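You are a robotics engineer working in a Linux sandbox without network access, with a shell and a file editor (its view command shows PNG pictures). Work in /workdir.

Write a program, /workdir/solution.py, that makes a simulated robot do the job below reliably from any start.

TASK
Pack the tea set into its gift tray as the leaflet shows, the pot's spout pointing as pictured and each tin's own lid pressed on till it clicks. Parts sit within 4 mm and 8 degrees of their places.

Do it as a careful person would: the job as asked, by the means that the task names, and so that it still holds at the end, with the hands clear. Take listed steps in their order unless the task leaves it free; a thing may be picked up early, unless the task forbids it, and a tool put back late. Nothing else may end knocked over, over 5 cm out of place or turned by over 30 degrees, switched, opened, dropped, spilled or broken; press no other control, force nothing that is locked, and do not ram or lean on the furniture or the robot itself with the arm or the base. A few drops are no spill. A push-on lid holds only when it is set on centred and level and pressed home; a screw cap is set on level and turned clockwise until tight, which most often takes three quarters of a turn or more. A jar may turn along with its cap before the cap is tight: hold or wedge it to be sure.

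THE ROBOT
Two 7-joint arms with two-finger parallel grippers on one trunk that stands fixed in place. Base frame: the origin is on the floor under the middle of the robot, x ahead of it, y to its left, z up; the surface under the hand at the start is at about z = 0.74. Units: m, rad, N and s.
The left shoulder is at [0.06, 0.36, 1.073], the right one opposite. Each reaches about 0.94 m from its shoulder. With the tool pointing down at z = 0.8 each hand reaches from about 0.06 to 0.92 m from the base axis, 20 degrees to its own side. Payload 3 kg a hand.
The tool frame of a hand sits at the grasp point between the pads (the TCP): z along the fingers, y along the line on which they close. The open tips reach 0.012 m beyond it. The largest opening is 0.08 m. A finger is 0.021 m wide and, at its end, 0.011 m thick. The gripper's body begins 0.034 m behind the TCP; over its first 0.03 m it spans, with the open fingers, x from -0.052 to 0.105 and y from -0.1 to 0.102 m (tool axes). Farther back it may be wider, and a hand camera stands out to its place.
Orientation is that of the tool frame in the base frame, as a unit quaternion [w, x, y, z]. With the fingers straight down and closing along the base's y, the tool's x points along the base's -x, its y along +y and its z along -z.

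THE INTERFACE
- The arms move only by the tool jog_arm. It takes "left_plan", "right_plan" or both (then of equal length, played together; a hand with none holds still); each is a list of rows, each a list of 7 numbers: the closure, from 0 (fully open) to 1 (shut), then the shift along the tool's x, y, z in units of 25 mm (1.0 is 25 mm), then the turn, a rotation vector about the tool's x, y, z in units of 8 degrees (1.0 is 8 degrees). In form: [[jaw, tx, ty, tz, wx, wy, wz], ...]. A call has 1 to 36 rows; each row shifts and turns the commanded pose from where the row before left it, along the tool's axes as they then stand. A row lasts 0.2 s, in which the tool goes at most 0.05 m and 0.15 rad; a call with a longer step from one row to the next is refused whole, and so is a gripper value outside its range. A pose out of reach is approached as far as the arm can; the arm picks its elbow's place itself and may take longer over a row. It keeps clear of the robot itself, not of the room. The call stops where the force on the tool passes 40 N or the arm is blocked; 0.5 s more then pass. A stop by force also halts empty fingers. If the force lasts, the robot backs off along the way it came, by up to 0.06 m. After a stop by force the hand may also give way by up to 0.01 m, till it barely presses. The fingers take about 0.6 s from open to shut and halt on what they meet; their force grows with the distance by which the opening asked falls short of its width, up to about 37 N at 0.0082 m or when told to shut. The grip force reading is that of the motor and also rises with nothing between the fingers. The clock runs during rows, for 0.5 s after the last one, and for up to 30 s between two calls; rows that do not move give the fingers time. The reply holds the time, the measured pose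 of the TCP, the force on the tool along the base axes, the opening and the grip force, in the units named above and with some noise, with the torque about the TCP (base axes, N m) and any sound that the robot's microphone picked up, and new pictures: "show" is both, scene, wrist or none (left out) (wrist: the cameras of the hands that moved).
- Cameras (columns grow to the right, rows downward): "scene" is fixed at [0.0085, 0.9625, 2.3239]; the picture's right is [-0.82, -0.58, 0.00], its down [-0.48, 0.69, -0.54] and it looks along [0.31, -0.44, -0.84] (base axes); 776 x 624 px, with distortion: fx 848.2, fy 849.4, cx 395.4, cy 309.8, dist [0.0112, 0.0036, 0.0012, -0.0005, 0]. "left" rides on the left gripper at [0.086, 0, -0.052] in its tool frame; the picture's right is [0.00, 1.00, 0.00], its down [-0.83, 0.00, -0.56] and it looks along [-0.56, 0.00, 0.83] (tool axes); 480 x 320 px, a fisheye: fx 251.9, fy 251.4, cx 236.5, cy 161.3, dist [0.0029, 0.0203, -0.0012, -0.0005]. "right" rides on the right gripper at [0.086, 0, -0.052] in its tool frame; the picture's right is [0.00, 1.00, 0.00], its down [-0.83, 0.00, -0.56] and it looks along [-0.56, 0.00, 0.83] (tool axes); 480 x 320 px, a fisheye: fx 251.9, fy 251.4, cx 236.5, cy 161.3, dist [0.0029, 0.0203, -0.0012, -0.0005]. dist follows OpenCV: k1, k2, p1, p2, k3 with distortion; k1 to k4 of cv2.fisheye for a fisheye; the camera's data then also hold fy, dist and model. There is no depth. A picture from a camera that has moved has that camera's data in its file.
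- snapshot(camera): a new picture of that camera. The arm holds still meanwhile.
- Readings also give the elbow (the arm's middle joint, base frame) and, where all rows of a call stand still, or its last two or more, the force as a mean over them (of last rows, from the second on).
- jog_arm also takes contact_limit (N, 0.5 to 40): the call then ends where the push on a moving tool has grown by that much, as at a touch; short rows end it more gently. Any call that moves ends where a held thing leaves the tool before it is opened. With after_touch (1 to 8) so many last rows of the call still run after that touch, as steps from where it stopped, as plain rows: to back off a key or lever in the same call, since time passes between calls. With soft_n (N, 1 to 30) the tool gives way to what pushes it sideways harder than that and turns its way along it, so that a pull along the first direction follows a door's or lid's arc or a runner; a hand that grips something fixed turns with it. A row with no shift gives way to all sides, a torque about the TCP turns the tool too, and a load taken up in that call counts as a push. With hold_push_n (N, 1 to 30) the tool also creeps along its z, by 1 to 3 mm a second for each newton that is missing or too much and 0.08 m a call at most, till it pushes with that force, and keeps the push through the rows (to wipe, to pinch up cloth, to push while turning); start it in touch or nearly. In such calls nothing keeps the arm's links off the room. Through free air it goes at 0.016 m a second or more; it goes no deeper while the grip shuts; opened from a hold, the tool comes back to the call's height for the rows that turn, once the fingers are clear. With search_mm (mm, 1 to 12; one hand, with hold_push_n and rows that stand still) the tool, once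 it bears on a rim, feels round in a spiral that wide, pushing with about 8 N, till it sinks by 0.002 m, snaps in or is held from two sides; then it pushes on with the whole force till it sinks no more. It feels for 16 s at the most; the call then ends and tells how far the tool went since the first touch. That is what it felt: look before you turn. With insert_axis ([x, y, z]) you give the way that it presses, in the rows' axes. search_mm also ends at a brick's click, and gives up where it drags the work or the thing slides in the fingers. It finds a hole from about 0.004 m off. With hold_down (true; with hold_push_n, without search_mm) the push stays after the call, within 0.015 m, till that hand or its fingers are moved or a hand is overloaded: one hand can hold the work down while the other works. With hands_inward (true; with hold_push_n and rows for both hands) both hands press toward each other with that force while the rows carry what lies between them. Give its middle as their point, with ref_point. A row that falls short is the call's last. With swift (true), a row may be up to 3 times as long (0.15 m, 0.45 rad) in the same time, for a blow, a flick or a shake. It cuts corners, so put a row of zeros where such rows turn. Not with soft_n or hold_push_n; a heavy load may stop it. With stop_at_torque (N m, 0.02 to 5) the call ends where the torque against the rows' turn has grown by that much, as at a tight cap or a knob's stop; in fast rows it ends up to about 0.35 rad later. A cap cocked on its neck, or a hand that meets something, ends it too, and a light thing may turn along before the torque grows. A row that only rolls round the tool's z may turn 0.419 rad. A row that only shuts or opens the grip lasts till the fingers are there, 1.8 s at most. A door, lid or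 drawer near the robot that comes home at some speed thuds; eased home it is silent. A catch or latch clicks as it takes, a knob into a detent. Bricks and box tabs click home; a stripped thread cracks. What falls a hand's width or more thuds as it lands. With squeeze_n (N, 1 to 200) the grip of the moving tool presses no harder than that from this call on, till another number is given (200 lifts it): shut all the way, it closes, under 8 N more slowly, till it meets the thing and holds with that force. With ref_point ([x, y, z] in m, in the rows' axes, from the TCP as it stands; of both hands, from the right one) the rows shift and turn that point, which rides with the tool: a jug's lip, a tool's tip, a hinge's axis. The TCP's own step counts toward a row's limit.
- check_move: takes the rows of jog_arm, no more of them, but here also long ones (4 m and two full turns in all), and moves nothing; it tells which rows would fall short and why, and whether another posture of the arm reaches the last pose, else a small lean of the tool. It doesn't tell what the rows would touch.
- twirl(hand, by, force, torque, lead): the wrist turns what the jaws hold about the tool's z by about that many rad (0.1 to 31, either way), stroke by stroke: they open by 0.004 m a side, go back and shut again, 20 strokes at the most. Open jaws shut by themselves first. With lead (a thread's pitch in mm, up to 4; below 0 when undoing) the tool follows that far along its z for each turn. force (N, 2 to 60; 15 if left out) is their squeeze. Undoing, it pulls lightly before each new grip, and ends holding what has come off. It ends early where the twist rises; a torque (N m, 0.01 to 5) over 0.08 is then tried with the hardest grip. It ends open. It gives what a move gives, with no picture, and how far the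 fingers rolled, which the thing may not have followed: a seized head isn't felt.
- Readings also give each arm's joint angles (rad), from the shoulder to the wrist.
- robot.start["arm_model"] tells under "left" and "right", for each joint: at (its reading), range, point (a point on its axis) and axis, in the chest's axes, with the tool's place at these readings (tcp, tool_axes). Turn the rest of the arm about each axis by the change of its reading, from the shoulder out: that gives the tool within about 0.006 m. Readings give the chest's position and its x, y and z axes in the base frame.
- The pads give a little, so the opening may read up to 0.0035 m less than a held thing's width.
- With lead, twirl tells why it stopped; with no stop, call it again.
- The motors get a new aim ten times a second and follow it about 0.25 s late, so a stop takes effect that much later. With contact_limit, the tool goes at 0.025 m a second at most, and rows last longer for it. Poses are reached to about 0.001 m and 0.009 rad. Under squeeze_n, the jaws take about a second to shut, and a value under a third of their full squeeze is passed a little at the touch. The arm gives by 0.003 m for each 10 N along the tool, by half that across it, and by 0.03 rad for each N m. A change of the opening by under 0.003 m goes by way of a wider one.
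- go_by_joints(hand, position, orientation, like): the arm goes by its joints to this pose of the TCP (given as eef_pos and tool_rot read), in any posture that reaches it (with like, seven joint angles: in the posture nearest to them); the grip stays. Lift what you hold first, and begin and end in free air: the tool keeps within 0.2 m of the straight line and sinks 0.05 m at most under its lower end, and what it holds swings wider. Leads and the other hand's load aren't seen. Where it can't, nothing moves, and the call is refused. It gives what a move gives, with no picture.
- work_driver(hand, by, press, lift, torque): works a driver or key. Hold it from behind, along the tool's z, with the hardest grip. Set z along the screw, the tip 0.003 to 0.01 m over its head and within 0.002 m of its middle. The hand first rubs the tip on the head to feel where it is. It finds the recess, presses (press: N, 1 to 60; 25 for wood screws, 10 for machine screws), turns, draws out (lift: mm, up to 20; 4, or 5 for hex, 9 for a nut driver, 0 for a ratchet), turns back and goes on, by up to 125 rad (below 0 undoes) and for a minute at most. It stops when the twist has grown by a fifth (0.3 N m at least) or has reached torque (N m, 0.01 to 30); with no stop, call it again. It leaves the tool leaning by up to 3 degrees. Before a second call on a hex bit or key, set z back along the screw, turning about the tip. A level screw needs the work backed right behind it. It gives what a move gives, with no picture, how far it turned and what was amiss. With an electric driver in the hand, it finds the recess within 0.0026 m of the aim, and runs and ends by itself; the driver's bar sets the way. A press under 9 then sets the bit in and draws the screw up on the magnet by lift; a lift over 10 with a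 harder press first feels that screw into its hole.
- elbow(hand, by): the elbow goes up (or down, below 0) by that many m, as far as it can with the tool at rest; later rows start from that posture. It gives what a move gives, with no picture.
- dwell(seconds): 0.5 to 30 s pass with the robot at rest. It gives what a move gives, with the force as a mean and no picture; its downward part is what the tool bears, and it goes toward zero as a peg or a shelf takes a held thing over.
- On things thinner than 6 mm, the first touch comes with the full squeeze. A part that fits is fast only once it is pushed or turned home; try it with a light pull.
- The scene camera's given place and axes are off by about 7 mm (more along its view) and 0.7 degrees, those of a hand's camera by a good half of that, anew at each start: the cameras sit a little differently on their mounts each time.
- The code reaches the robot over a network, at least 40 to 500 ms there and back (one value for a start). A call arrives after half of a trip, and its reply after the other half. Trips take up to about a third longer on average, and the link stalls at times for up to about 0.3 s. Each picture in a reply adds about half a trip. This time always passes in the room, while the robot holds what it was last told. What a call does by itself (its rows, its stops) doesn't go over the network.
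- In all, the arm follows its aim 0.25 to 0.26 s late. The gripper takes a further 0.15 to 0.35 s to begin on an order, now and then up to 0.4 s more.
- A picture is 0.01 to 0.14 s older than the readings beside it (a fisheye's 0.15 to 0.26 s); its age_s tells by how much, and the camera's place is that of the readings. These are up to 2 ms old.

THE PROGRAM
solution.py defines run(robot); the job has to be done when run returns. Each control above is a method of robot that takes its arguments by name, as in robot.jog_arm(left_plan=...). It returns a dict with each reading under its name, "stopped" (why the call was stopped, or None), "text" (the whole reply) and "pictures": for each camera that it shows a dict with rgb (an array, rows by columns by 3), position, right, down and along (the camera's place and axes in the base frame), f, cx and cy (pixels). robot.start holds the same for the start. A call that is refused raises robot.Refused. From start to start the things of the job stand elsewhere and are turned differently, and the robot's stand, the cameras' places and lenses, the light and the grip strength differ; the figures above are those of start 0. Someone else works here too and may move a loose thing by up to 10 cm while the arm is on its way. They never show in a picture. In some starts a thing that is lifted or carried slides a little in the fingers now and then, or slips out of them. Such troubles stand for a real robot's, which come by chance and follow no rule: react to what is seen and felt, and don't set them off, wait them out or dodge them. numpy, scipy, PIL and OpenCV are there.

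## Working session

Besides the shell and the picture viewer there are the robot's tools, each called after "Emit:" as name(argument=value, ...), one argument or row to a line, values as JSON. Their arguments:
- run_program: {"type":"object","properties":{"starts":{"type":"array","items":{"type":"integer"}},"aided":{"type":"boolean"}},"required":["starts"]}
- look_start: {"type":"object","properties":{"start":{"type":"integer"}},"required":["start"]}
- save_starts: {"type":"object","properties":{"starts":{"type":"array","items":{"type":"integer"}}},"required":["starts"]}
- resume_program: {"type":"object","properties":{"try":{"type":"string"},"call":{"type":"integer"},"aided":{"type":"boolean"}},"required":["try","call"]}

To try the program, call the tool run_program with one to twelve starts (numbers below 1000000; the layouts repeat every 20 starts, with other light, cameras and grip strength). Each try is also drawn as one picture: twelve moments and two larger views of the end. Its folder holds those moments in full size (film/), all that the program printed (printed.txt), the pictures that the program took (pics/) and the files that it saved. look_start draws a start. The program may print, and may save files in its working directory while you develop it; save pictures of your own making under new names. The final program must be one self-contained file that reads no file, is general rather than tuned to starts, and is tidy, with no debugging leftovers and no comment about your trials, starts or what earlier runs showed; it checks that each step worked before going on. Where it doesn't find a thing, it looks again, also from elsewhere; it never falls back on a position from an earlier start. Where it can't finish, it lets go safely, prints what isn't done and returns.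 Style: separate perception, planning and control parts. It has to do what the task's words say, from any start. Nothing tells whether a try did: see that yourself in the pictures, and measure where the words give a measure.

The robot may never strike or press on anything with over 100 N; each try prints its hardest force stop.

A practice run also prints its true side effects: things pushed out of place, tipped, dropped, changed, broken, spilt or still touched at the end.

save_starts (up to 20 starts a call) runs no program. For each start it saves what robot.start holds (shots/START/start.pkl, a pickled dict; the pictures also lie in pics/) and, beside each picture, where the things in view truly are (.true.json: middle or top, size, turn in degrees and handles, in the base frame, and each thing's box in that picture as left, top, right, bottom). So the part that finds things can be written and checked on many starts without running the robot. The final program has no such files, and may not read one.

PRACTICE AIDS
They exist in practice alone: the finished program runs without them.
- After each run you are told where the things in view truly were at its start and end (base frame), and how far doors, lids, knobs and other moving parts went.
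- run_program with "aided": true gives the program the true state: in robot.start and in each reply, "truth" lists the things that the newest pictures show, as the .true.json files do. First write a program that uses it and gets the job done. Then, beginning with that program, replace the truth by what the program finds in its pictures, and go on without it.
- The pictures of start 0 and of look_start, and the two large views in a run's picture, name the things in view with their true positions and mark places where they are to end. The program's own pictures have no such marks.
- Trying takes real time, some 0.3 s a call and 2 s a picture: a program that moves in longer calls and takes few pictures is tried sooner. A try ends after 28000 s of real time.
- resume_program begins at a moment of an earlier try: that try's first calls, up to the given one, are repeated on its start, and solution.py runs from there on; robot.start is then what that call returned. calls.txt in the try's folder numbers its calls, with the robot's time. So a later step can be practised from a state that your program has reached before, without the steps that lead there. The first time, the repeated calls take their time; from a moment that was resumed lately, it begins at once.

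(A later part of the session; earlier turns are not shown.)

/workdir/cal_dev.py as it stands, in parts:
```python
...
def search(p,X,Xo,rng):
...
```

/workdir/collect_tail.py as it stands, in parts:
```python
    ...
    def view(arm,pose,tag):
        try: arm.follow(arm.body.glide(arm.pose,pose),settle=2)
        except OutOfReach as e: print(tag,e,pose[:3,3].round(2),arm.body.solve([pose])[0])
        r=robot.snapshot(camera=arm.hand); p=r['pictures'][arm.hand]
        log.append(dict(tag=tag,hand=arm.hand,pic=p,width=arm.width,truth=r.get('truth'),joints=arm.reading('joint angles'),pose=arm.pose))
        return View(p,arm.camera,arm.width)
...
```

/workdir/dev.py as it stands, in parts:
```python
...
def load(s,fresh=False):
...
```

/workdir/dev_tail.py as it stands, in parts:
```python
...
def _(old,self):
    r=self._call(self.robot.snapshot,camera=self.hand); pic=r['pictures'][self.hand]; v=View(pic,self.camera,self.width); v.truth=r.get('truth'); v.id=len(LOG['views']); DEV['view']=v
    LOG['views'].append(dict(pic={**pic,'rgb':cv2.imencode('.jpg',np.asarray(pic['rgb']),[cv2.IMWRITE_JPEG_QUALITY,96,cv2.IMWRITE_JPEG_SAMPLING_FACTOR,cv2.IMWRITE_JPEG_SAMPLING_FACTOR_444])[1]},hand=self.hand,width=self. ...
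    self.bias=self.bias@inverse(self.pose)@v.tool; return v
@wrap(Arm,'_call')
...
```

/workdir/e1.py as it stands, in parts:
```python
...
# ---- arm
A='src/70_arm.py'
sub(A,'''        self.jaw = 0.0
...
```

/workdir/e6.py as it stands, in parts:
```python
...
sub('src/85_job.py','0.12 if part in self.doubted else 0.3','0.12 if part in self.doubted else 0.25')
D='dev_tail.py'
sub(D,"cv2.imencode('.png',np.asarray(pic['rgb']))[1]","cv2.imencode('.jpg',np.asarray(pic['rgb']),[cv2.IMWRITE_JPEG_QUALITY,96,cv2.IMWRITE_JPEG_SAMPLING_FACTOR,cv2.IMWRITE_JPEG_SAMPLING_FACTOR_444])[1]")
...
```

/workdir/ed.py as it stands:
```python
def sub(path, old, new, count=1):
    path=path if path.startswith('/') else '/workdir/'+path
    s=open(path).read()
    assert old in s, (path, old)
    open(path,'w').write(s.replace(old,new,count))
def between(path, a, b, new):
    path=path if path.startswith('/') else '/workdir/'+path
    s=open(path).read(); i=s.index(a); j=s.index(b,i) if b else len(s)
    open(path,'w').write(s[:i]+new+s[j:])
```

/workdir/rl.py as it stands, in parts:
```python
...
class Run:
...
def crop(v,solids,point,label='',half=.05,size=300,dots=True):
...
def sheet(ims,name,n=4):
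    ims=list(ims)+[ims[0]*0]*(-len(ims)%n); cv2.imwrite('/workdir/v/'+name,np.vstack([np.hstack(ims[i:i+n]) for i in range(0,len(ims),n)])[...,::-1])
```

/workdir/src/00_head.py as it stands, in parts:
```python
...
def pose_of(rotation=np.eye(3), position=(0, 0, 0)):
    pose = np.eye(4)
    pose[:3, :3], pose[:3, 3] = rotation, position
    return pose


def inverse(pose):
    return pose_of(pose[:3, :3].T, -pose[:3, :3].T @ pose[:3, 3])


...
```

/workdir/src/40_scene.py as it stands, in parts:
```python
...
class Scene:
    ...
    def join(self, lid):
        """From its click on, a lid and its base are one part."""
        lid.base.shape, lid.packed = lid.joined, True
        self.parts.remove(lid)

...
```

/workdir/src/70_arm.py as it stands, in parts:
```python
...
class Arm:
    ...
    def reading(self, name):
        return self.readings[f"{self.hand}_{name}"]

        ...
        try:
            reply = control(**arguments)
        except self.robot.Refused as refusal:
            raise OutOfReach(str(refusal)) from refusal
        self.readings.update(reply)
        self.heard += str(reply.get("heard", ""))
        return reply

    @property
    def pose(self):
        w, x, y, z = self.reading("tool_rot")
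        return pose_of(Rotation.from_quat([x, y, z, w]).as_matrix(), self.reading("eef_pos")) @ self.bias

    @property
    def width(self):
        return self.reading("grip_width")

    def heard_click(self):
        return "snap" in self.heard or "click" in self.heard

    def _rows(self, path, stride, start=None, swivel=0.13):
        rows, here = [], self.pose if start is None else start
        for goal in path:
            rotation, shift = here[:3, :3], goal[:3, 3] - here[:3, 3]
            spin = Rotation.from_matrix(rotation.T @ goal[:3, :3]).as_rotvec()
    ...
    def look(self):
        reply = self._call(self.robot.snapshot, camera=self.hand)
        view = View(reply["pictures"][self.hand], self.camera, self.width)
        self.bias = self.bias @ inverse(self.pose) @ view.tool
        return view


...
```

```bash
cd /workdir; cat rl.py; sed -n 60,138p src/33_tray.py; ls -la runs/013_start2*/log.pkl
```

```text
"""run-log helpers"""
import os; os.environ['OMP_NUM_THREADS']='1'; os.environ['OPENBLAS_NUM_THREADS']='1'
import glob,pickle
exec(''.join(open(f).read() for f in sorted(glob.glob('/workdir/src/*.py'))))
np.set_printoptions(precision=2,suppress=True,linewidth=160)
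TN={'pot':'small clay pot','lid of the pot':'small clay pot lid','jug':'cream sharing jug','scoop':'bamboo leaf scoop','tortoise':'clay tortoise',**{f'{c} tin':f'small {c} tin' for c in('red','green','black')},**{f'lid of the {c} tin':f'{c} tin lid' for c in('red','green','black')}}
def tname(p): return TN.get(p.name) or p.name.split('(')[1][:-1]+' tasting cup'
def short(p): return p.name.replace('lid of the ','L-').replace(' tin','T').replace(' ','')[:8]
def mm(v): return '('+','.join('%.1f'%x for x in np.ravel(v)/MM)+')'
PARTS=leaflet_parts()
class Run:
    def __init__(s,name):
        s.name=name; s.L=L=pickle.load(open(f'/workdir/runs/{name}/log.pkl','rb')); s.cams={h:Camera(*c) for h,c in L['cameras'].items()}; s.events=L['events']; s._v={}
    def view(s,i):
        if i not in s._v:
            if len(s._v)>25: s._v.clear()
            d=s.L['views'][i]; pic={**d['pic'],'rgb':cv2.imdecode(d['pic']['rgb'],1)}; v=View(pic,s.cams[d['hand']],d['width']); v.truth=d['truth']; v.id=i; v.hand=d['hand']; s._v[i]=v
        return s._v[i]
    def scene(s,st):
        sc=Scene(np.array(s.L['survey']['tray'])); sv=s.L['survey']; sc.board,sc.board_half,sc.colourful,sc.leaflet=sv['board'],sv['board_half'],sv['colourful'],sv['leaflet']; sc.tray=st['tray']
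        import copy
        ps={p.name:copy.copy(p) for p in PARTS}
        for p in ps.values():
            if p.base: p.base=ps[p.base.name]
        sc.parts=list(ps.values())
        for p in list(sc.parts):
            if p.name not in st['names']: sc.join(p)
        for n,pose,k in zip(st['names'],st['poses'],st['packed']): ps[n].pose,ps[n].packed=pose,k
        return sc
    def ev(s,kind,name=None):
        for e in s.events:
            if e['kind']==kind and (name is None or name in e['state']['names'][e['part']]): yield e
def truth(v,p,near=None):
    tt=[t for t in (v.truth or []) if t['name']==tname(p)]
    if not tt: return None
    near=p.middle if near is None else near
    return min(tt,key=lambda t:np.linalg.norm(near-t['centre']))
def crop(v,solids,point,label='',half=.05,size=300,dots=True):
    c=v.project(point); r=half*v.focal[0]/np.linalg.norm(v.eye-point); k=size/2/r
    M=np.array([[k,0,size/2-k*c[0]],[0,k,size/2-k*c[1]]])
    im=np.clip(cv2.warpAffine(v.rgb/v.camera.grey*130,M,(size,size),flags=cv2.INTER_CUBIC),0,255).astype(np.uint8)
    for s in solids:
        if s.pose is None or not dots: continue
        p=s.shape.outline(apply(inverse(s.pose),v.eye))[0]
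        for a in (v.project(apply(s.pose,p))@M[:,:2].T+M[:,2])[::2]: cv2.circle(im,tuple(int(round(x)) for x in a),0,(0,255,255),-1)
    cv2.putText(im,label,(2,12),0,.42,(255,255,0),1); return im
def sheet(ims,name,n=4):
    ims=list(ims)+[ims[0]*0]*(-len(ims)%n); cv2.imwrite('/workdir/v/'+name,np.vstack([np.hstack(ims[i:i+n]) for i in range(0,len(ims),n)])[...,::-1])
def within(pose, half_size, points):
    """Whether points lie over the rectangle of that pose and half size."""
    return (abs((points[..., :2] - pose[:2, 3]) @ pose[:2, :2]) < half_size).all(-1)


@dataclass
class Felt:
    """The tray as something that hides what is sunk in it."""
    pose: np.ndarray

    def hides(self, points, _):
        return within(self.pose, TRAY_HALF, points) & (points[:, 2] < self.pose[2, 3] + MM)


def fit_tray(views, tray, reaches, parts=(), firmness=1.0, calibrate=False):
    """Fits the level tray to its lines, and on request the mount of the views' camera as well.

    Returns the tray's pose and the share of the visible lines that agree with it, lengthwise and crosswise alike.
    """
    prior = firmness * np.r_[1e3, 1e3, 1e5, 1e3]
    stiffness = np.diag(np.r_[prior, np.repeat([1e5, 1e4] if calibrate else [1e14, 1e14], 3)])
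    moved = np.zeros(4)
    for reach in reaches:
        rows, offsets, weights = [], [], []
        for view in views:
            points, directions, scale, offset, weight = tray_edges(view, tray, reach, parts)
            axes = -view.pose[:3, :3]
            rows.append(scale[:, None] * np.c_[directions, np.cross(points - tray[:3, 3], directions)[:, 2],
                                               directions @ axes, np.cross(points - view.eye, directions) @ axes])
            offsets.append(offset)
            weights.append(weight)
        rows, offsets, weights = map(np.concatenate, (rows, offsets, weights))
        step = robust_step(rows, offsets, weights, max(0.3, reach / 5), stiffness, np.r_[-prior * moved, np.zeros(6)])
        tray, moved = nudged(tray, np.r_[step[:3], 0, 0, step[3]], tray[:3, 3]), moved + step[:4]
        if calibrate:
            views[0].camera.error = views[0].camera.error @ nudged(np.eye(4), step[4:], np.zeros(3))
    agreeing = weights * (abs(offsets - rows @ step) < 0.75 * reaches[-1])
    votes = unit(rows[:, :2] @ tray[:2, :2]) ** 2
    return tray, ((agreeing @ votes + 3) / (votes.sum(0) + 4)).min()


def spot_tray(views, headings):
    """The tray's rough pose from the patch of wine-red felt and its dark pockets, or None."""
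    images = []
    for view in views:
        red, green, _ = np.moveaxis(np.log(view.smooth + 5), -1, 0)
        felt = (view.wine > np.percentile(view.wine, 25) + 0.4) & (red > green + 0.25)
        images.append(np.dstack([felt, red - cv2.blur(red, (61, 61))]).astype(np.float32))
    plan = Plan((0.55, 0.1), np.array([0.6, 0.9]), 4 * MM)
    mosaic, weight = plan.mosaic(views, images, TRAY_TOP)
    felt = ((mosaic[..., 0] - 0.5) * (weight > 0.02)).astype(np.float32)
    shade = (mosaic[..., 1] * mosaic[..., 0]).astype(np.float32)
    grid = np.moveaxis(np.mgrid[-62:63, -62:63], 0, -1) * plan.cell
    best, pose = 0.2, None
    for heading in headings:
        local = grid @ turn("z", heading)[:2, :2]
        inside = (abs(local) < TRAY_HALF).all(-1)
        border = (abs(local) < TRAY_HALF + 0.02).all(-1) & ~inside
        pockets = np.any([np.hypot(*(local / MM - (x, y)).T).T < radius for x, y, radius in POCKETS.values()], 0)
        outline = inside / inside.sum() - 0.5 * border / border.sum()
        pattern = inside / inside.sum() - pockets / pockets.sum()
        score = cv2.filter2D(felt, -1, outline) + cv2.filter2D(shade, -1, pattern)
        if score.max() > best:
            best = score.max()
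            pose = pose_of(turn("z", heading), (*plan.xy.reshape(-1, 2)[score.argmax()], TRAY_TOP))
    return pose


def board_grey(views, tray):
    """The colour that one camera's views give the grey board around the tray."""
    plan = Plan(tray[:3, 3], np.array([0.35, 0.35]), 8 * MM)
    local = abs(apply(inverse(tray), np.dstack([plan.xy, np.zeros(plan.shape)]))[..., :2])
    ring = (local < TRAY_HALF + (0.15, 0.03)).all(-1) & ~(local < TRAY_HALF + 0.02).all(-1)
    colours = []
    for view in views:
        pixels, weight = plan.lay(view, tray[2, 3] - TRAY_THICKNESS)
        colours.append(sample(view.smooth, pixels[ring & (weight > 0.15)]))
    return np.median(np.concatenate(colours), axis=0)

-rw-r--r-- 1 agent agent 6570245 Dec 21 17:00 runs/013_start200/log.pkl
-rw-r--r-- 1 agent agent 5597363 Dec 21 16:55 runs/013_start201/log.pkl
-rw-r--r-- 1 agent agent 8275176 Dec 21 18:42 runs/013_start203/log.pkl
-rw-r--r-- 1 agent agent 6798676 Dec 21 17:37 runs/013_start204/log.pkl
-rw-r--r-- 1 agent agent 6889779 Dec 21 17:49 runs/013_start205/log.pkl
-rw-r--r-- 1 agent agent 7144642 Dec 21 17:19 runs/013_start206/log.pkl
-rw-r--r-- 1 agent agent 5835361 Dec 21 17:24 runs/013_start207/log.pkl
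-rw-r--r-- 1 agent agent 4457819 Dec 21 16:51 runs/013_start208/log.pkl
-rw-r--r-- 1 agent agent 6073162 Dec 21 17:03 runs/013_start210/log.pkl
-rw-r--r-- 1 agent agent 5911151 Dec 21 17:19 runs/013_start211/log.pkl
-rw-r--r-- 1 agent agent 5271597 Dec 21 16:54 runs/013_start214/log.pkl
-rw-r--r-- 1 agent agent 6799215 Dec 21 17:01 runs/013_start216/log.pkl
```

```bash
cd /workdir; python - <<'EOF'
from ed import *
sub('src/70_arm.py','''    @property
    def pose(self):
        w, x, y, z = self.reading("tool_rot")
        return pose_of(Rotation.from_quat([x, y, z, w]).as_matrix(), self.reading("eef_pos")) @ self.bias
''','''    @property
    def pose_as_read(self):
        w, x, y, z = self.reading("tool_rot")
        return pose_of(Rotation.from_quat([x, y, z, w]).as_matrix(), self.reading("eef_pos"))

    @property
    def pose(self):
        return self.pose_as_read @ self.bias
''')
sub('src/70_arm.py','self.bias = self.bias @ inverse(self.pose) @ view.tool','self.bias = inverse(self.pose_as_read) @ view.tool')
sub('dev_tail.py','self.bias=self.bias@inverse(self.pose)@v.tool','self.bias=inverse(self.pose_as_read)@v.tool')
sub('dev_tail.py','pose=self.pose@inverse(self.bias)','pose=self.pose_as_read')
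EOF
cat > a40.py <<'EOF'
import pickle,re,sys,glob
for d in sorted(glob.glob('runs/013_start*')):
    L=pickle.load(open(d+'/log.pkl','rb')); n={'left':0,'right':0}; cut=len(L['views'])
    for i,v in enumerate(L['views']):
        n[v['hand']]+=1
        if n[v['hand']]>=41: cut=i; break
    out=[]
    for l in L['text']:
        m=re.search(r' v(\d+) ',l)
        if m and int(m.group(1))>=cut: break
        out.append(l)
    open(d+'/valid.txt','w').write('\n'.join(out)+'\n')
    print('#####',d,cut,out[-1][:5])
    for l in out:
        if re.search('SETBACK|FLIP|survey|False \(|CANNOT|TRUTH|stopped',l) and 'feel' not in l: print(l[:230])
EOF
python a40.py
```

```text
##### runs/013_start200 76  695 
 276 survey [0.4958 0.1564 0.7713] 34 views; pot 0.79 L-pot 0.72 jug 0.64 redT 0.66 t91 greenT 0.73 blackT 0.67 L-redT 0.82 L-greenT 0.91 L-blackT 0.74 scoop 0.72 tortoise 0.58 cup1(gre 0.72 cup2(whi 0.67 cup3(blu 0.81 cup4(blu 0.
 659    reply {'contact_limit': 3.0} stopped in row 14 (right hand): the force on the tool changed by as much as was asked; the commanded pose now lies on the row's line, as far along as the tool got heard snap F [0.0, -0.2, 0.4] 
##### runs/013_start201 71  702 
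 269 survey [0.4949 0.0054 0.7717] 32 views; pot 0.78 L-pot 0.79 jug 0.75 redT 0.72 greenT 0.73 blackT 0.67 t20 L-redT 0.79 L-greenT 0.72 L-blackT 0.67 scoop 0.71 tortoise 0.69 cup1(gre 0.73 cup2(whi 0.71 cup3(blu 0.81 cup4(blu 0.
 269 FLIP TEST lid of the red tin
 314    reply {} stopped in row 13 (left hand): the held thing left the tool; the commanded pose is now the measured one heard None F [0.9, 1.0, 0.4] at (479.0,-99.7,817.2) w 56.6
 314    SETBACK Slipped stopped in row 13 (left hand): the held thing left the tool
 330    track v35 False (0.0,0.0,0.0) yaw -89.3
##### runs/013_start203 62  558 
 229 survey [0.3952 0.0563 0.7701] 30 views; pot 0.70 t53 L-pot 0.81 jug 0.69 redT 0.72 greenT 0.74 blackT 0.72 L-redT 0.91 L-greenT 0.91 L-blackT 0.72 scoop 0.73 tortoise 0.70 cup1(gre 0.76 cup2(whi 0.70 cup3(blu 0.82 cup4(blu 0.
##### runs/013_start204 58  554 
 288 survey [0.5445 0.206  0.7713] 34 views; pot 0.74 L-pot 0.74 jug 0.66 redT 0.69 greenT 0.73 blackT 0.76 L-redT 0.83 L-greenT 0.87 L-blackT 0.88 t22 scoop 0.76 tortoise 0.68 cup1(gre 0.75 cup2(whi 0.77 cup3(blu 0.86 cup4(blu 0.
##### runs/013_start205 79  634 
 304    TRUTH moved small black tin [0.644 0.161 0.774] [0.615, 0.072, 0.774]
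 546 survey [0.4459 0.2559 0.7719] 71 views; pot 0.83 L-pot 0.74 jug 0.75 redT 0.70 greenT 0.74 blackT 0.75 L-redT 0.68 L-greenT 0.78 L-blackT 0.63 scoop 0.73 tortoise 0.66 cup1(gre 0.77 cup2(whi 0.80 cup3(blu 0.83 cup4(blu 0.64 c
##### runs/013_start206 62  553 
 285 survey [0.445  0.2065 0.771 ] 36 views; pot 0.81 L-pot 0.78 jug 0.78 redT 0.73 greenT 0.66 blackT 0.75 L-redT 0.91 t29 L-greenT 0.79 L-blackT 0.83 t22 scoop 0.78 tortoise 0.71 cup1(gre 0.74 cup2(whi 0.74 cup3(blu 0.81 cup4(bl
##### runs/013_start207 68  630 
 270 survey [0.4453 0.0561 0.771 ] 32 views; pot 0.77 L-pot 0.79 jug 0.77 redT 0.73 greenT 0.64 blackT 0.69 L-redT 0.89 L-greenT 0.92 L-blackT 0.76 scoop 0.77 tortoise 0.69 cup1(gre 0.74 cup2(whi 0.71 cup3(blu 0.83 cup4(blu 0.82 c
##### runs/013_start208 57  546 
 229 survey [0.5943 0.0062 0.7707] 28 views; pot 0.76 L-pot 0.74 jug 0.73 redT 0.75 greenT 0.73 blackT 0.79 L-redT 0.87 L-greenT 0.84 L-blackT 0.77 scoop 0.77 tortoise 0.69 cup1(gre 0.73 cup2(whi 0.72 cup3(blu 0.88 cup4(blu 0.84 c
##### runs/013_start210 71  641 
 288 survey [0.5452 0.2057 0.7711] 36 views; pot 0.79 L-pot 0.76 jug 0.78 redT 0.70 t20 greenT 0.69 blackT 0.54 t90 L-redT 0.90 t30 L-greenT 0.91 L-blackT 0.75 t36 scoop 0.75 tortoise 0.73 cup1(gre 0.75 cup2(whi 0.77 cup3(blu 0.82
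 617    reply {} stopped in row 9 (right hand): the held thing left the tool; the commanded pose is now the measured one heard None F [0.2, 0.0, -0.3] at (545.1,-255.2,829.9) w 0.0
 617    SETBACK Slipped stopped in row 9 (right hand): the held thing left the tool
##### runs/013_start211 76  703 
 263 survey [0.3954 0.1559 0.7715] 32 views; pot 0.79 L-pot 0.80 jug 0.77 redT 0.72 greenT 0.76 blackT 0.77 L-redT 0.90 t24 L-greenT 0.92 t28 L-blackT 0.69 scoop 0.79 tortoise 0.64 t26 cup1(gre 0.78 cup2(whi 0.79 cup3(blu 0.87 cup
 606    reply {'contact_limit': 3.0} stopped in row 15 (right hand): the force on the tool changed by as much as was asked; the commanded pose now lies on the row's line, as far along as the tool got heard snap F [-0.5, 0.6, 0.5] 
##### runs/013_start214 70  636 
 284 survey [0.4956 0.0569 0.7714] 36 views; pot 0.80 L-pot 0.87 t34 jug 0.67 redT 0.74 greenT 0.74 blackT 0.76 L-redT 0.85 L-greenT 0.91 t28 L-blackT 0.81 t30 scoop 0.74 tortoise 0.69 cup1(gre 0.74 cup2(whi 0.68 cup3(blu 0.85 cup
##### runs/013_start216 52  438 
 234 survey [0.3949 0.0566 0.7711] 30 views; pot 0.81 t26 L-pot 0.77 jug 0.81 redT 0.72 greenT 0.70 t91 blackT 0.66 L-redT 0.71 L-greenT 0.78 L-blackT 0.81 t24 scoop 0.76 tortoise 0.71 cup1(gre 0.78 cup2(whi 0.78 cup3(blu 0.83 cup
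 268    TRUTH moved small clay pot [ 0.516 -0.374  0.767] [0.508, -0.378, 0.766]
 270    TRUTH moved small clay pot [ 0.508 -0.378  0.766] [0.515, -0.378, 0.764]
 317    TRUTH moved small clay pot lid [ 0.587 -0.082  0.764] [0.541, -0.068, 0.764]
 319    SETBACK Setback the lid of the pot may no longer be where it was
 342    SETBACK Setback things have been moved/workdir/a40.py:15: SyntaxWarning: invalid escape sequence '\('
  if re.search('SETBACK|FLIP|survey|False \(|CANNOT|TRUTH|stopped',l) and 'feel' not in l: print(l[:230])
```

```bash
cd /workdir; cat > a41.py <<'EOF'
import re,sys,glob
# per final move: number of feels until seated, final seated numbers
f=sys.argv[2] if len(sys.argv)>2 else 'dev.txt'
for d in sorted(glob.glob('runs/%s*'%sys.argv[1])):
    out=[];cur=None
    for l in open(d+'/'+f):
        m=re.search(r'move (\S+) (\w+) (final|SPOT)',l)
        if m: cur=[m.group(1)+('' if m.group(3)=='final' else '~'),0,'']; out.append(cur); gripped=False
        if cur is None: continue
        if ' grip w' in l: gripped=True
        if gripped and 'feel touched' in l: cur[1]+=1
        if 'SETBACK' in l: cur[2]+='!'+l.split()[2][:2]
        if re.search(r'==',l): gripped=False
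    print(d[-3:],' '.join(c[0]+('' if c[1]==1 else ':%d'%c[1])+c[2] for c in out))
EOF
python a41.py 013 valid.txt; grep -h seated runs/013_*/valid.txt | awk '{print $3,$4,$5,$6,$7,$8,$9}' | sort | column -c 200
```

```text
200 pot L-pot jug redT~ redT greenT blackT L-redT L-greenT:0
201 pot:0!Sl pot L-pot jug redT greenT:2 blackT
203 pot L-pot jug redT greenT blackT L-redT:0
204 pot L-pot scoop~ jug redT
205 pot L-pot:0
206 pot L-pot jug redT:2 greenT:2
207 pot L-pot scoop~ jug redT greenT blackT
208 pot L-pot jug scoop~ redT greenT
210 pot L-pot scoop~ jug redT greenT blackT~:0!Sl
211 pot L-pot jug redT greenT blackT L-redT:2 L-greenT:2 L-blackT:0
214 pot L-pot scoop~ jug redT greenT blackT
216 pot L-pot:0!Se!Se L-pot jugbash: column: command not found
```

```bash
cd /workdir; sed -n '/FLIP/,$p' runs/013_start201/dev.txt | cut -c1-190 | head -60; echo; grep -n "L-redT" runs/013_start201/dev.txt | cut -c1-190 | tail -32
```

```text
 269 FLIP TEST lid of the red tin
 269 == advance pot
 290    review pot v32 0.81 moved (-1.1,-0.7,2.5) tilt 0 err(-0.9,-0.2,0.9) tilt 0/0 yaw 0
 291    move pot left final from [ 0.42 -0.26] pitch -0>0 head 170>-79 w 54.5 gaps (7.0,7.0)
 294    elbow left 0.10>0.05 [ 0.5  0.9  0.7  1.4 -0.7  1.  -0.4] [ 0.8  0.8  0.4  1.5 -0.3  0.9 -0.6]
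 301    refit pot v34 0.79 moved (0.0,-0.0,-0.0) tilt 0 err(-0.8,-0.2,0.9) tilt 0/0 yaw 0
 304    feel touched False miss (-1.1,1.7,1.6) F [0.4, 0.0, 0.5]
 307    grip w 55.3 f 12.4
 314    reply {} stopped in row 13 (left hand): the held thing left the tool; the commanded pose is now the measured one heard None F [0.9, 1.0, 0.4] at (479.0,-99.7,817.2) w 56.6
 314    SETBACK Slipped stopped in row 13 (left hand): the held thing left the tool
 317 == look_around [ 0.48 -0.1   0.86]
 330    track v35 False (0.0,0.0,0.0) yaw -89.3
 340    track v37 True (0.1,-0.0,-0.0) yaw -94.0
 341 == advance pot
 355    elbow left 0.11>0.05 [ 0.3  0.8  0.7  1.7 -0.6  0.9  1.2] [ 0.7  0.7  0.3  1.7 -0.3  0.8  1. ]
 373    review pot v39 0.70 moved (-2.1,0.3,3.6) tilt 4 err(-0.4,-0.8,1.3) tilt 4/5 yaw 1
 377    move pot left final from [ 0.46 -0.18] pitch 4>0 head -95>-98 w 54.5 gaps (7.0,7.0)
 384    refit pot v41 0.73 moved (-0.0,0.3,0.1) tilt 4 err(-0.4,-0.5,1.4) tilt 4/5 yaw 0
 386    feel touched False miss (-0.7,-1.1,0.5) F [-0.4, -0.3, -0.2]
 389    grip w 56.5 f 12.2
 398    held pot v42 0.69 moved (-0.5,0.1,-0.5) tilt 0 err(-0.2,-0.6,1.2) tilt 0/0 yaw 0
 398    track v42 True (1.8,0.1,-0.3) yaw -93.5
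 407    feel touched True miss (1.0,0.3,7.8) F [-0.5, -0.7, -0.1]
 413    track v43 True (0.3,0.1,0.0) yaw -93.4
 413    refit pot v43 0.76 moved (-0.4,0.0,0.2) tilt 0 err(-0.5,0.1,0.5) tilt 0/0 yaw 1
 413    seated pot True (-0.1,0.6,0.0) tilt 0.0 yaw 0.2
 413 == advance L-pot
 430    review L-pot v44 0.73 moved (-0.5,-0.4,2.3) tilt 0 err(0.3,0.1,0.9) tilt 0/0
 432    move L-pot right final from [ 0.71 -0.14] pitch 0>0 head 70>67 w 11.0 gaps (7.0,7.0)
 438    refit L-pot v46 0.72 moved (-0.3,-0.2,0.8) tilt 0 err(0.0,-0.1,1.7) tilt 0/0
 441    feel touched False miss (-0.9,0.1,-1.1) F [0.2, 0.1, -0.4]
 444    grip w 11.2 f 16.9
 455    held L-pot v47 0.56 moved (-0.4,-0.5,-0.6) tilt 0 err(0.4,-0.5,0.1) tilt 0/1
 455    track v47 True (0.1,1.7,-0.5) yaw -93.8
 463    feel touched True miss (0.5,-0.8,8.2) F [-0.3, -0.4, -0.5]
 469    track v48 True (-0.0,0.1,0.1) yaw -93.9
 469    refit L-pot v48 0.52 moved (0.5,1.1,1.3) tilt 4 err(-0.0,-0.1,1.7) tilt 4/0
 469    seated L-pot True (0.3,0.2,1.5) tilt 3.7 yaw 0.1
 469 == advance jug
 493    review jug v49 0.80 moved (-0.6,-0.7,1.3) tilt 0 err(-0.8,-0.5,0.7) tilt 0/0 yaw -4
 493    move jug left final from [0.65 0.25] pitch -0>0 head -43>146 w 45.8 gaps (7.0,7.0)
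 497    elbow left 0.13>0.02 [-0.6  0.7  0.9  2.  -0.7  0.8 -0.3] [ 0.   0.5  0.2  2.  -0.1  0.7 -0.7]
 504    refit jug v51 0.80 moved (-0.0,-0.1,0.0) tilt 0 err(-0.9,-0.6,0.8) tilt 0/0 yaw -3
 509    feel touched False miss (1.5,-1.1,-0.3) F [-0.7, 0.5, -0.7]
 512    grip w 46.3 f 11.4
 527    held jug v52 0.30 moved (0.4,0.4,-0.1) tilt 0 err(-0.1,-0.2,0.4) tilt 0/0 yaw -3
 527    track v52 True (-1.3,-2.1,0.3) yaw -93.5
 532    feel touched True miss (1.1,-1.2,7.9) F [-0.5, 0.5, 0.0]
 538    track v53 True (-0.1,-0.0,0.1) yaw -93.5
 538    refit jug v53 0.29 moved (-0.5,0.6,0.2) tilt 0 err(-1.1,-0.2,1.1) tilt 0/0 yaw -3
 538 == advance jug
 540    elbow left 0.10>0.05 [-0.1  0.6  0.7  2.1 -0.6  0.7 -2.8] [ 0.2  0.5  0.3  2.1 -0.3  0.6 -3. ]
 550    track v54 True (0.2,-0.9,0.6) yaw -93.4
 558    review jug v54 0.43 moved (-0.2,-0.1,0.2) tilt 0 err(-0.8,-0.9,1.2) tilt 0/0 yaw -1
 558    seated jug True (0.6,0.8,-0.5) tilt 0.1 yaw 1.6
 558 == advance redT
 575    review redT v56 0.69 moved (-0.3,-0.1,0.1) tilt 0 err(0.4,-0.1,-0.2) tilt 0/0 yaw 1
 576    move redT right final from [ 0.57 -0.28] pitch 0>0 head -64>-53 w 36.8 gaps (7.0,7.0)
 584    refit redT v58 0.73 moved (-0.1,-0.1,0.1) tilt 1 err(0.3,-0.1,-0.1) tilt 1/0 yaw 0
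 586    feel touched False miss (-0.6,-0.0,-0.5) F [-0.7, -0.9, -0.2]

11: 269 survey [0.4949 0.0054 0.7717] 32 views; pot 0.78 L-pot 0.79 jug 0.75 redT 0.72 greenT 0.73 blackT 0.67 t20 L-redT 0.79 L-greenT 0.72 L-blackT 0.67 scoop 0.71 tortoise 0.69 cup1(gre 0
107: 708 == advance L-redT
108: 723    review L-redT v72 0.89 moved (0.5,1.1,-1.0) tilt 180 err(0.8,0.1,-1.0) tilt 180/0
109: 726    move L-redT right SPOT [ 0.61 -0.24] from [ 0.66 -0.36] pitch -35>55 head 88>14 w 37.0 gaps (7.0,7.0)
110: 736    refit L-redT v74 0.81 moved (-0.3,0.2,-0.1) tilt 180 err(0.6,0.3,-1.0) tilt 180/0
113: 755    held L-redT v75 0.76 moved (0.3,0.5,-0.3) tilt 89 err(-0.8,-0.4,-1.2) tilt 89/90
115: 764 == advance L-redT
117: 786    review L-redT v76 0.34 moved (18.5,3.5,-1.8) tilt 84 err(-9.2,-0.5,9.9) tilt 84/180
118: 789    move L-redT left SPOT [ 0.42 -0.26] from [ 0.62 -0.24] pitch -19>53 head -4>66 w 37.2 gaps (7.0,7.0)
119: 797    refit L-redT v78 0.49 moved (7.5,-0.0,-6.9) tilt 52 err(-1.7,-0.5,3.1) tilt 52/180
121: 800 == advance L-redT
122: 810    review L-redT v79 0.69 moved (0.6,0.2,-0.2) tilt 0 err(-1.1,-0.3,2.8) tilt 0/180
123: 811    move L-redT right final from [ 0.63 -0.24] pitch 0>0 head 150>86 w 37.2 gaps (5.0,4.0)
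124: 824    refit L-redT v81 0.55 moved (0.8,0.1,-2.1) tilt 0 err(-0.3,-0.2,0.7) tilt 0/180
127: 835    held L-redT v82 0.68 moved (-0.2,-0.6,-0.4) tilt 0 err(0.6,0.8,0.2) tilt 0/180
130: 843    held L-redT v83 0.65 moved (-0.4,-0.6,-0.4) tilt 0 err(0.4,0.4,-0.0) tilt 0/179
133: 851    held L-redT v84 0.64 moved (-0.4,-0.6,-0.4) tilt 1 err(0.2,0.2,0.4) tilt 1/180
136: 861    held L-redT v85 0.63 moved (-0.4,-0.7,-0.3) tilt 0 err(0.0,0.8,0.5) tilt 0/179
139: 868    held L-redT v86 0.62 moved (-0.4,-0.7,-0.3) tilt 1 err(0.6,0.1,-0.2) tilt 1/179
142: 878    held L-redT v87 0.59 moved (-0.4,-0.8,-0.4) tilt 0 err(0.4,0.7,-0.1) tilt 0/179
145: 888    held L-redT v88 0.63 moved (-0.3,-0.7,-0.4) tilt 0 err(0.5,0.7,0.7) tilt 0/179
147: 894    held L-redT v89 0.62 moved (-0.4,-0.7,-0.3) tilt 0 err(0.5,0.4,0.4) tilt 0/179
149: 900    held L-redT v90 0.65 moved (-0.4,-0.7,-0.3) tilt 0 err(0.6,0.5,0.2) tilt 0/180
152: 914    held L-redT v91 0.64 moved (-0.4,-0.7,-0.4) tilt 0 err(0.1,0.5,0.2) tilt 0/179
154: 920    held L-redT v92 0.60 moved (-0.4,-0.7,-0.3) tilt 1 err(0.6,0.3,0.2) tilt 1/180
156: 926    held L-redT v93 0.62 moved (-0.4,-0.7,-0.4) tilt 0 err(0.5,0.8,0.3) tilt 0/179
159: 940    held L-redT v94 0.59 moved (-0.4,-0.7,-0.3) tilt 0 err(-0.0,0.9,0.7) tilt 0/180
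161: 946    held L-redT v95 0.61 moved (-0.4,-0.7,-0.4) tilt 0 err(0.6,0.2,0.5) tilt 0/180
```

```bash
cd /workdir; sed -n 107,132p runs/013_start201/dev.txt | cut -c1-200; cat a15.py; python - <<'EOF'
from rl import *
r=Run('013_start201'); print([(i,v['hand'][0]) for i,v in enumerate(r.L['views'])][66:84], sum(v['hand']=='right' for v in r.L['views'][:76]))
ims=[]
for i in (72,74,75,76,77,78,79,80):
    v=r.view(i); t=[t for t in v.truth if t['name']=='red tin lid'][0]; print(i,t)
    ims.append(crop(v,[],np.array(t['centre']),str(i),half=.06))
sheet(ims,'a.png')
EOF
```

```text
 708 == advance L-redT
 723    review L-redT v72 0.89 moved (0.5,1.1,-1.0) tilt 180 err(0.8,0.1,-1.0) tilt 180/0
 726    move L-redT right SPOT [ 0.61 -0.24] from [ 0.66 -0.36] pitch -35>55 head 88>14 w 37.0 gaps (7.0,7.0)
 736    refit L-redT v74 0.81 moved (-0.3,0.2,-0.1) tilt 180 err(0.6,0.3,-1.0) tilt 180/0
 740    feel touched False miss (-0.3,0.5,1.0) F [-0.3, -0.1, 0.7]
 743    grip w 37.8 f 25.1
 755    held L-redT v75 0.76 moved (0.3,0.5,-0.3) tilt 89 err(-0.8,-0.4,-1.2) tilt 89/90
 759    feel touched True miss (0.4,0.5,19.4) F [0.1, 0.1, -0.4]
 764 == advance L-redT
 773    elbow left 0.19>0.07 [ 0.2 -0.7 -0.9  2.4 -0.6  1.3  0.1] [-0.3 -0.5 -0.5  2.4 -0.2  1.2 -0.2]
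 786    review L-redT v76 0.34 moved (18.5,3.5,-1.8) tilt 84 err(-9.2,-0.5,9.9) tilt 84/180
 789    move L-redT left SPOT [ 0.42 -0.26] from [ 0.62 -0.24] pitch -19>53 head -4>66 w 37.2 gaps (7.0,7.0)
 797    refit L-redT v78 0.49 moved (7.5,-0.0,-6.9) tilt 52 err(-1.7,-0.5,3.1) tilt 52/180
 798    SETBACK OutOfReach the left hand fell short of its aim
 800 == advance L-redT
 810    review L-redT v79 0.69 moved (0.6,0.2,-0.2) tilt 0 err(-1.1,-0.3,2.8) tilt 0/180
 811    move L-redT right final from [ 0.63 -0.24] pitch 0>0 head 150>86 w 37.2 gaps (5.0,4.0)
 824    refit L-redT v81 0.55 moved (0.8,0.1,-2.1) tilt 0 err(-0.3,-0.2,0.7) tilt 0/180
 827    feel touched False miss (0.0,1.6,0.9) F [0.5, 0.6, 0.1]
 828    grip w 36.6 f 27.6
 835    held L-redT v82 0.68 moved (-0.2,-0.6,-0.4) tilt 0 err(0.6,0.8,0.2) tilt 0/180
 835    track v82 True (0.6,1.0,0.1) yaw -94.0
 839    feel touched True miss (0.5,-1.4,16.3) F [0.3, -0.4, 1.7]
 843    held L-redT v83 0.65 moved (-0.4,-0.6,-0.4) tilt 0 err(0.4,0.4,-0.0) tilt 0/179
 843    track v83 True (0.1,0.2,0.0) yaw -94.0
 847    feel touched True miss (0.6,-1.2,16.6) F [-0.5, 0.0, 0.3]
from rl import *
import sys
r=Run(sys.argv[1]); ids=list(map(int,sys.argv[2].split(',')))
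ims=[]
for i in ids:
    v=r.view(i); e=[e for e in r.events if e['kind'] in('held','refit','review') and e['views'][0]==i]
    sol=[]
    for x in e[:2]:
        sc=r.scene(x['state']); sol.append(Solid(sc.parts[x['part']].shape,x['pose']))
    pt=sol[0].middle if sol and sol[0].pose is not None else v.tool[:3,3]
    ims+=[crop(v,sol,pt,'v%d'%i,dots=False,size=380,half=.06),crop(v,sol,pt,'v%d'%i,size=380,half=.06)]
sheet(ims,'a.png',4)
[(66, 'r'), (67, 'r'), (68, 'r'), (69, 'r'), (70, 'r'), (71, 'r'), (72, 'r'), (73, 'r'), (74, 'r'), (75, 'r'), (76, 'l'), (77, 'l'), (78, 'l'), (79, 'l'), (80, 'l'), (81, 'r'), (82, 'r'), (83, 'r')] 45
72 {'name': 'red tin lid', 'centre': [0.663, -0.359, 0.759], 'size': [0.038, 0.038, 0.014], 'yaw': 146.0, 'tilt': 0, 'foot_top_z': [0.752, 0.766]}
74 {'name': 'red tin lid', 'centre': [0.663, -0.359, 0.759], 'size': [0.038, 0.038, 0.014], 'yaw': 146.0, 'tilt': 0, 'foot_top_z': [0.752, 0.766]}
75 {'name': 'red tin lid', 'centre': [0.603, -0.239, 0.785], 'size': [0.038, 0.038, 0.014], 'yaw': 106.0, 'tilt': 90, 'foot_top_z': [0.758, 0.811]}
76 {'name': 'red tin lid', 'centre': [0.629, -0.236, 0.759], 'size': [0.038, 0.038, 0.014], 'yaw': 130.0, 'tilt': 180, 'foot_top_z': [0.752, 0.766]}
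77 {'name': 'red tin lid', 'centre': [0.629, -0.236, 0.759], 'size': [0.038, 0.038, 0.014], 'yaw': 130.0, 'tilt': 180, 'foot_top_z': [0.752, 0.766]}
78 {'name': 'red tin lid', 'centre': [0.629, -0.236, 0.759], 'size': [0.038, 0.038, 0.014], 'yaw': 130.0, 'tilt': 180, 'foot_top_z': [0.752, 0.766]}
79 {'name': 'red tin lid', 'centre': [0.629, -0.236, 0.759], 'size': [0.038, 0.038, 0.014], 'yaw': 130.0, 'tilt': 180, 'foot_top_z': [0.752, 0.766]}
80 {'name': 'red tin lid', 'centre': [0.629, -0.236, 0.759], 'size': [0.038, 0.038, 0.014], 'yaw': 130.0, 'tilt': 180, 'foot_top_z': [0.752, 0.766]}
```

View /workdir/v/a.png

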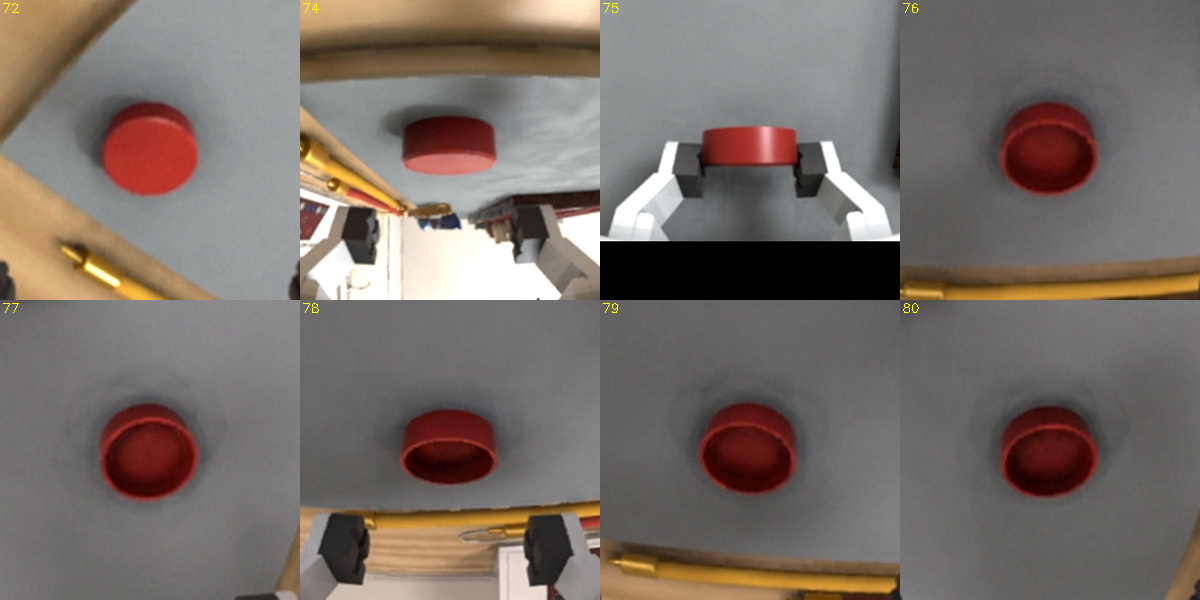

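```bash
cd /workdir; python a15.py 013_start201 51,52,53,54; grep -h "held " runs/013_*/valid.txt | grep -v reply | awk '{print $3,$5}' | grep -v SETB | sort | awk '{a[$1]=a[$1]" "$2} END{for(k in a)print k,a[k]}'; echo; grep -h -B1 "seated" runs/013_*/valid.txt | grep refit | awk '{print $3,$5}' | sort | awk '{a[$1]=a[$1]" "$2} END{for(k in a)print k,a[k]}'; cat src/15_colour.py; grep -n "def agreement" -A32 src/35_fit.py
```

```text
blackT  0.50 0.51 0.53 0.54 0.58 0.59
L-pot  0.56 0.56 0.57 0.57 0.59 0.60 0.68 0.69 0.70 0.71 0.71 0.76
pot  0.33 0.33 0.60 0.61 0.63 0.68 0.69 0.69 0.72 0.72 0.73 0.73 0.79
greenT  0.75 0.77 0.79 0.80 0.81 0.83 0.84 0.84 0.85 0.85 0.86
L-redT  0.59 0.60 0.85
redT  0.53 0.60 0.61 0.62 0.62 0.63 0.64 0.67 0.68 0.69 0.72 0.77
jug  0.30 0.35 0.43 0.44 0.45 0.46 0.46 0.47 0.55 0.60 0.69
L-greenT  0.73 0.77
scoop  0.55 0.66 0.68 0.73 0.79
Slipped  in in

blackT  0.39 0.41 0.46 0.47 0.49
L-pot  0.45 0.47 0.47 0.52 0.52 0.53 0.53 0.54 0.55 0.61 0.61
pot  0.63 0.67 0.68 0.68 0.69 0.70 0.70 0.72 0.73 0.76 0.77 0.77
greenT  0.53 0.59 0.61 0.65 0.65 0.67 0.70 0.74 0.79
redT  0.40 0.43 0.44 0.46 0.54 0.54 0.56 0.57 0.57 0.57 0.61
jug  0.43 0.44 0.45 0.45 0.49 0.53 0.54 0.65


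# ======================================================================================
# Perception: colours
# ======================================================================================

# Colours are judged against the grey board, on logarithmic scales. A material has a few typical looks: hue (degrees),
# saturation, its spread along and across that hue, brightness, its spread, and how common the look is.
MATERIALS = {
    "board": [(147, 0.01, 0.018, 0.014, 0.10, 0.20, 0.94),
              (-56, 0.03, 0.026, 0.022, -0.37, 0.22, 0.03)],
    "wood": [(-57, 0.39, 0.035, 0.018, 0.23, 0.19, 0.59),
             (-57, 0.42, 0.029, 0.016, 0.13, 0.20, 0.38)],
    "felt": [(1, 0.63, 0.045, 0.021, -0.36, 0.20, 0.80),
             (4, 0.48, 0.054, 0.022, -0.95, 0.26, 0.15)],
    "celadon": [(-142, 0.35, 0.052, 0.022, -0.35, 0.29, 0.60),
                (-135, 0.24, 0.042, 0.043, 0.00, 0.26, 0.35)],
    "white": [(-60, 0.06, 0.024, 0.014, 0.33, 0.26, 0.59),
              (-61, 0.09, 0.024, 0.015, -0.14, 0.27, 0.39),
              (-56, 0.18, 0.046, 0.018, 0.16, 0.26, 0.02)],
    "blue": [(113, 0.32, 0.121, 0.048, -0.37, 0.32, 0.53),
             (128, 0.69, 0.079, 0.041, -0.88, 0.30, 0.40)],
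    "clay": [(-25, 0.53, 0.038, 0.026, -0.34, 0.21, 0.50),
             (-23, 0.47, 0.045, 0.019, -0.21, 0.22, 0.38),
             (-19, 0.36, 0.064, 0.019, -0.13, 0.28, 0.10)],
    "hollow": [(-18, 0.81, 0.180, 0.067, -1.65, 0.38, 0.90)],
    "cream": [(-66, 0.24, 0.038, 0.017, 0.18, 0.24, 0.61),
              (-65, 0.33, 0.035, 0.019, -0.18, 0.23, 0.26),
              (-67, 0.42, 0.050, 0.018, -0.59, 0.22, 0.13)],
    "steel": [(-57, 0.18, 0.044, 0.018, 0.00, 0.22, 0.73),
              (-73, 0.12, 0.027, 0.051, 0.17, 0.32, 0.17),
              (-32, 0.26, 0.059, 0.057, -0.08, 0.23, 0.07)],
    "red": [(-7, 1.11, 0.075, 0.031, -0.36, 0.22, 0.51),
            (-5, 0.89, 0.115, 0.029, -0.37, 0.32, 0.23),
            (-13, 0.80, 0.224, 0.061, -0.46, 0.24, 0.20)],
    "green": [(-150, 0.69, 0.061, 0.026, -0.49, 0.24, 0.53),
              (-143, 0.53, 0.078, 0.060, -0.60, 0.27, 0.28),
              (-129, 0.31, 0.090, 0.083, -0.45, 0.29, 0.14)],
    "black": [(18, 0.04, 0.029, 0.028, -0.84, 0.29, 0.59),
              (-30, 0.09, 0.050, 0.028, -0.91, 0.23, 0.24),
              (-50, 0.21, 0.088, 0.025, -0.76, 0.31, 0.16)],
    "bamboo": [(-65, 0.65, 0.056, 0.018, -0.12, 0.18, 0.64),
               (-63, 0.54, 0.054, 0.018, 0.02, 0.18, 0.35)],
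    "brown": [(-17, 0.16, 0.036, 0.020, -0.46, 0.30, 0.56),
              (-24, 0.21, 0.033, 0.026, -0.57, 0.26, 0.43)]}
MATERIAL_INDEX = {name: index for index, name in enumerate(MATERIALS)}
LOOK_ALIKES = [  # in glare or shade, the first may pass for the second; how much that counts
    ("steel", "white", 0.7), ("white", "steel", 0.5), ("cream", "steel", 0.3), ("green", "celadon", 0.3),
    ("red", "felt", 0.25), ("red", "hollow", 0.7), ("hollow", "clay", 0.6), ("hollow", "red", 0.6),
    ("clay", "hollow", 0.7), ("black", "brown", 0.3)]


def material_shares(balanced):
    """For each material an image of how likely (0 to 255) each pixel shows it; 'balanced' is 1 on the board."""
    red, green, blue = np.moveaxis(np.log(balanced + 0.06), -1, 0)
    a, b, brightness = red - green, blue - green, np.log(balanced.mean(-1) + 0.06)
    odds = np.zeros((len(MATERIALS), *a.shape), np.float32)
    for layer, looks in zip(odds, MATERIALS.values()):
        for hue, saturation, along, across, bright, spread, weight in looks:
            cos, sin = np.cos(np.radians(hue), dtype=np.float32), np.sin(np.radians(hue), dtype=np.float32)
            distance = (((a * cos + b * sin - saturation) / along) ** 2 + ((b * cos - a * sin) / across) ** 2
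                        + ((brightness - bright) / spread) ** 2)
            layer += np.square(np.square(1 / (1 + distance / 5))) * (weight / (along * across * spread))
    odds[:3] *= 2.5  # the ground fills most of a picture
    shares, total = odds.copy(), odds.sum(0) + 2
    for material, alike, weight in LOOK_ALIKES:
        shares[MATERIAL_INDEX[material]] += weight * odds[MATERIAL_INDEX[alike]]
    return (shares * (255 / total)).astype(np.uint8)
128:def agreement(shape, pose, views, others=()):
129-    """How well the views bear a pose out (0 to 1): edges on its contour, its colours inside and not outside."""
130-    edges, spill, weight, inside = 0.0, 0.0, 0.0, []
131-    for view in views:
132-        contour = Contour(shape, pose, view, 1.6 * MM, others)
133-        if contour.visible < 0.15:
134-            continue
135-        face, materials = shape.face(apply(inverse(pose), view.eye))
136-        samples = []
137-        for points, materials in ((apply(pose, face), materials), fringe(shape, pose, view)):
138-            pixels = view.project(points)
139-            seen = view.sees(pixels) & ~hidden(points, view.eye, others)
140-            samples.append((materials[seen], view.share(materials[seen], pixels[seen])))
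141-        inside.append(samples[0])
142-        spill += contour.visible * samples[1][1].sum() / max(len(samples[1][1]), 1)
143-        edges += contour.visible * contour.matches().mean()
144-        weight += contour.visible
145-    if not inside:
146-        return 0.0
147-    materials, shares = map(np.concatenate, zip(*inside))
148-    counts = np.bincount(materials)
149-    votes = np.minimum(counts, 30)
150-    filling = np.exp(votes @ np.log((np.bincount(materials, shares) + 0.5) / (counts + 1)) / max(votes.sum(), 1))
151-    return edges / max(weight, 0.4) * np.sqrt(filling * (1 - spill / weight))
152-
153-
154-def slide(shape, pose, views):
155-    """Slides a pose over the ground to where the shape's colours fill it best; also returns how well they do."""
156-    steps = np.linspace(-0.55, 0.55, 11) * shape.reach
157-    shifts = np.stack(np.meshgrid(steps, steps, 0), -1).reshape(-1, 3)
158-    total, weight = 0, 0.3
159-    for view in views:
160-        face, materials = shape.face(apply(inverse(pose), view.eye), 120)
```

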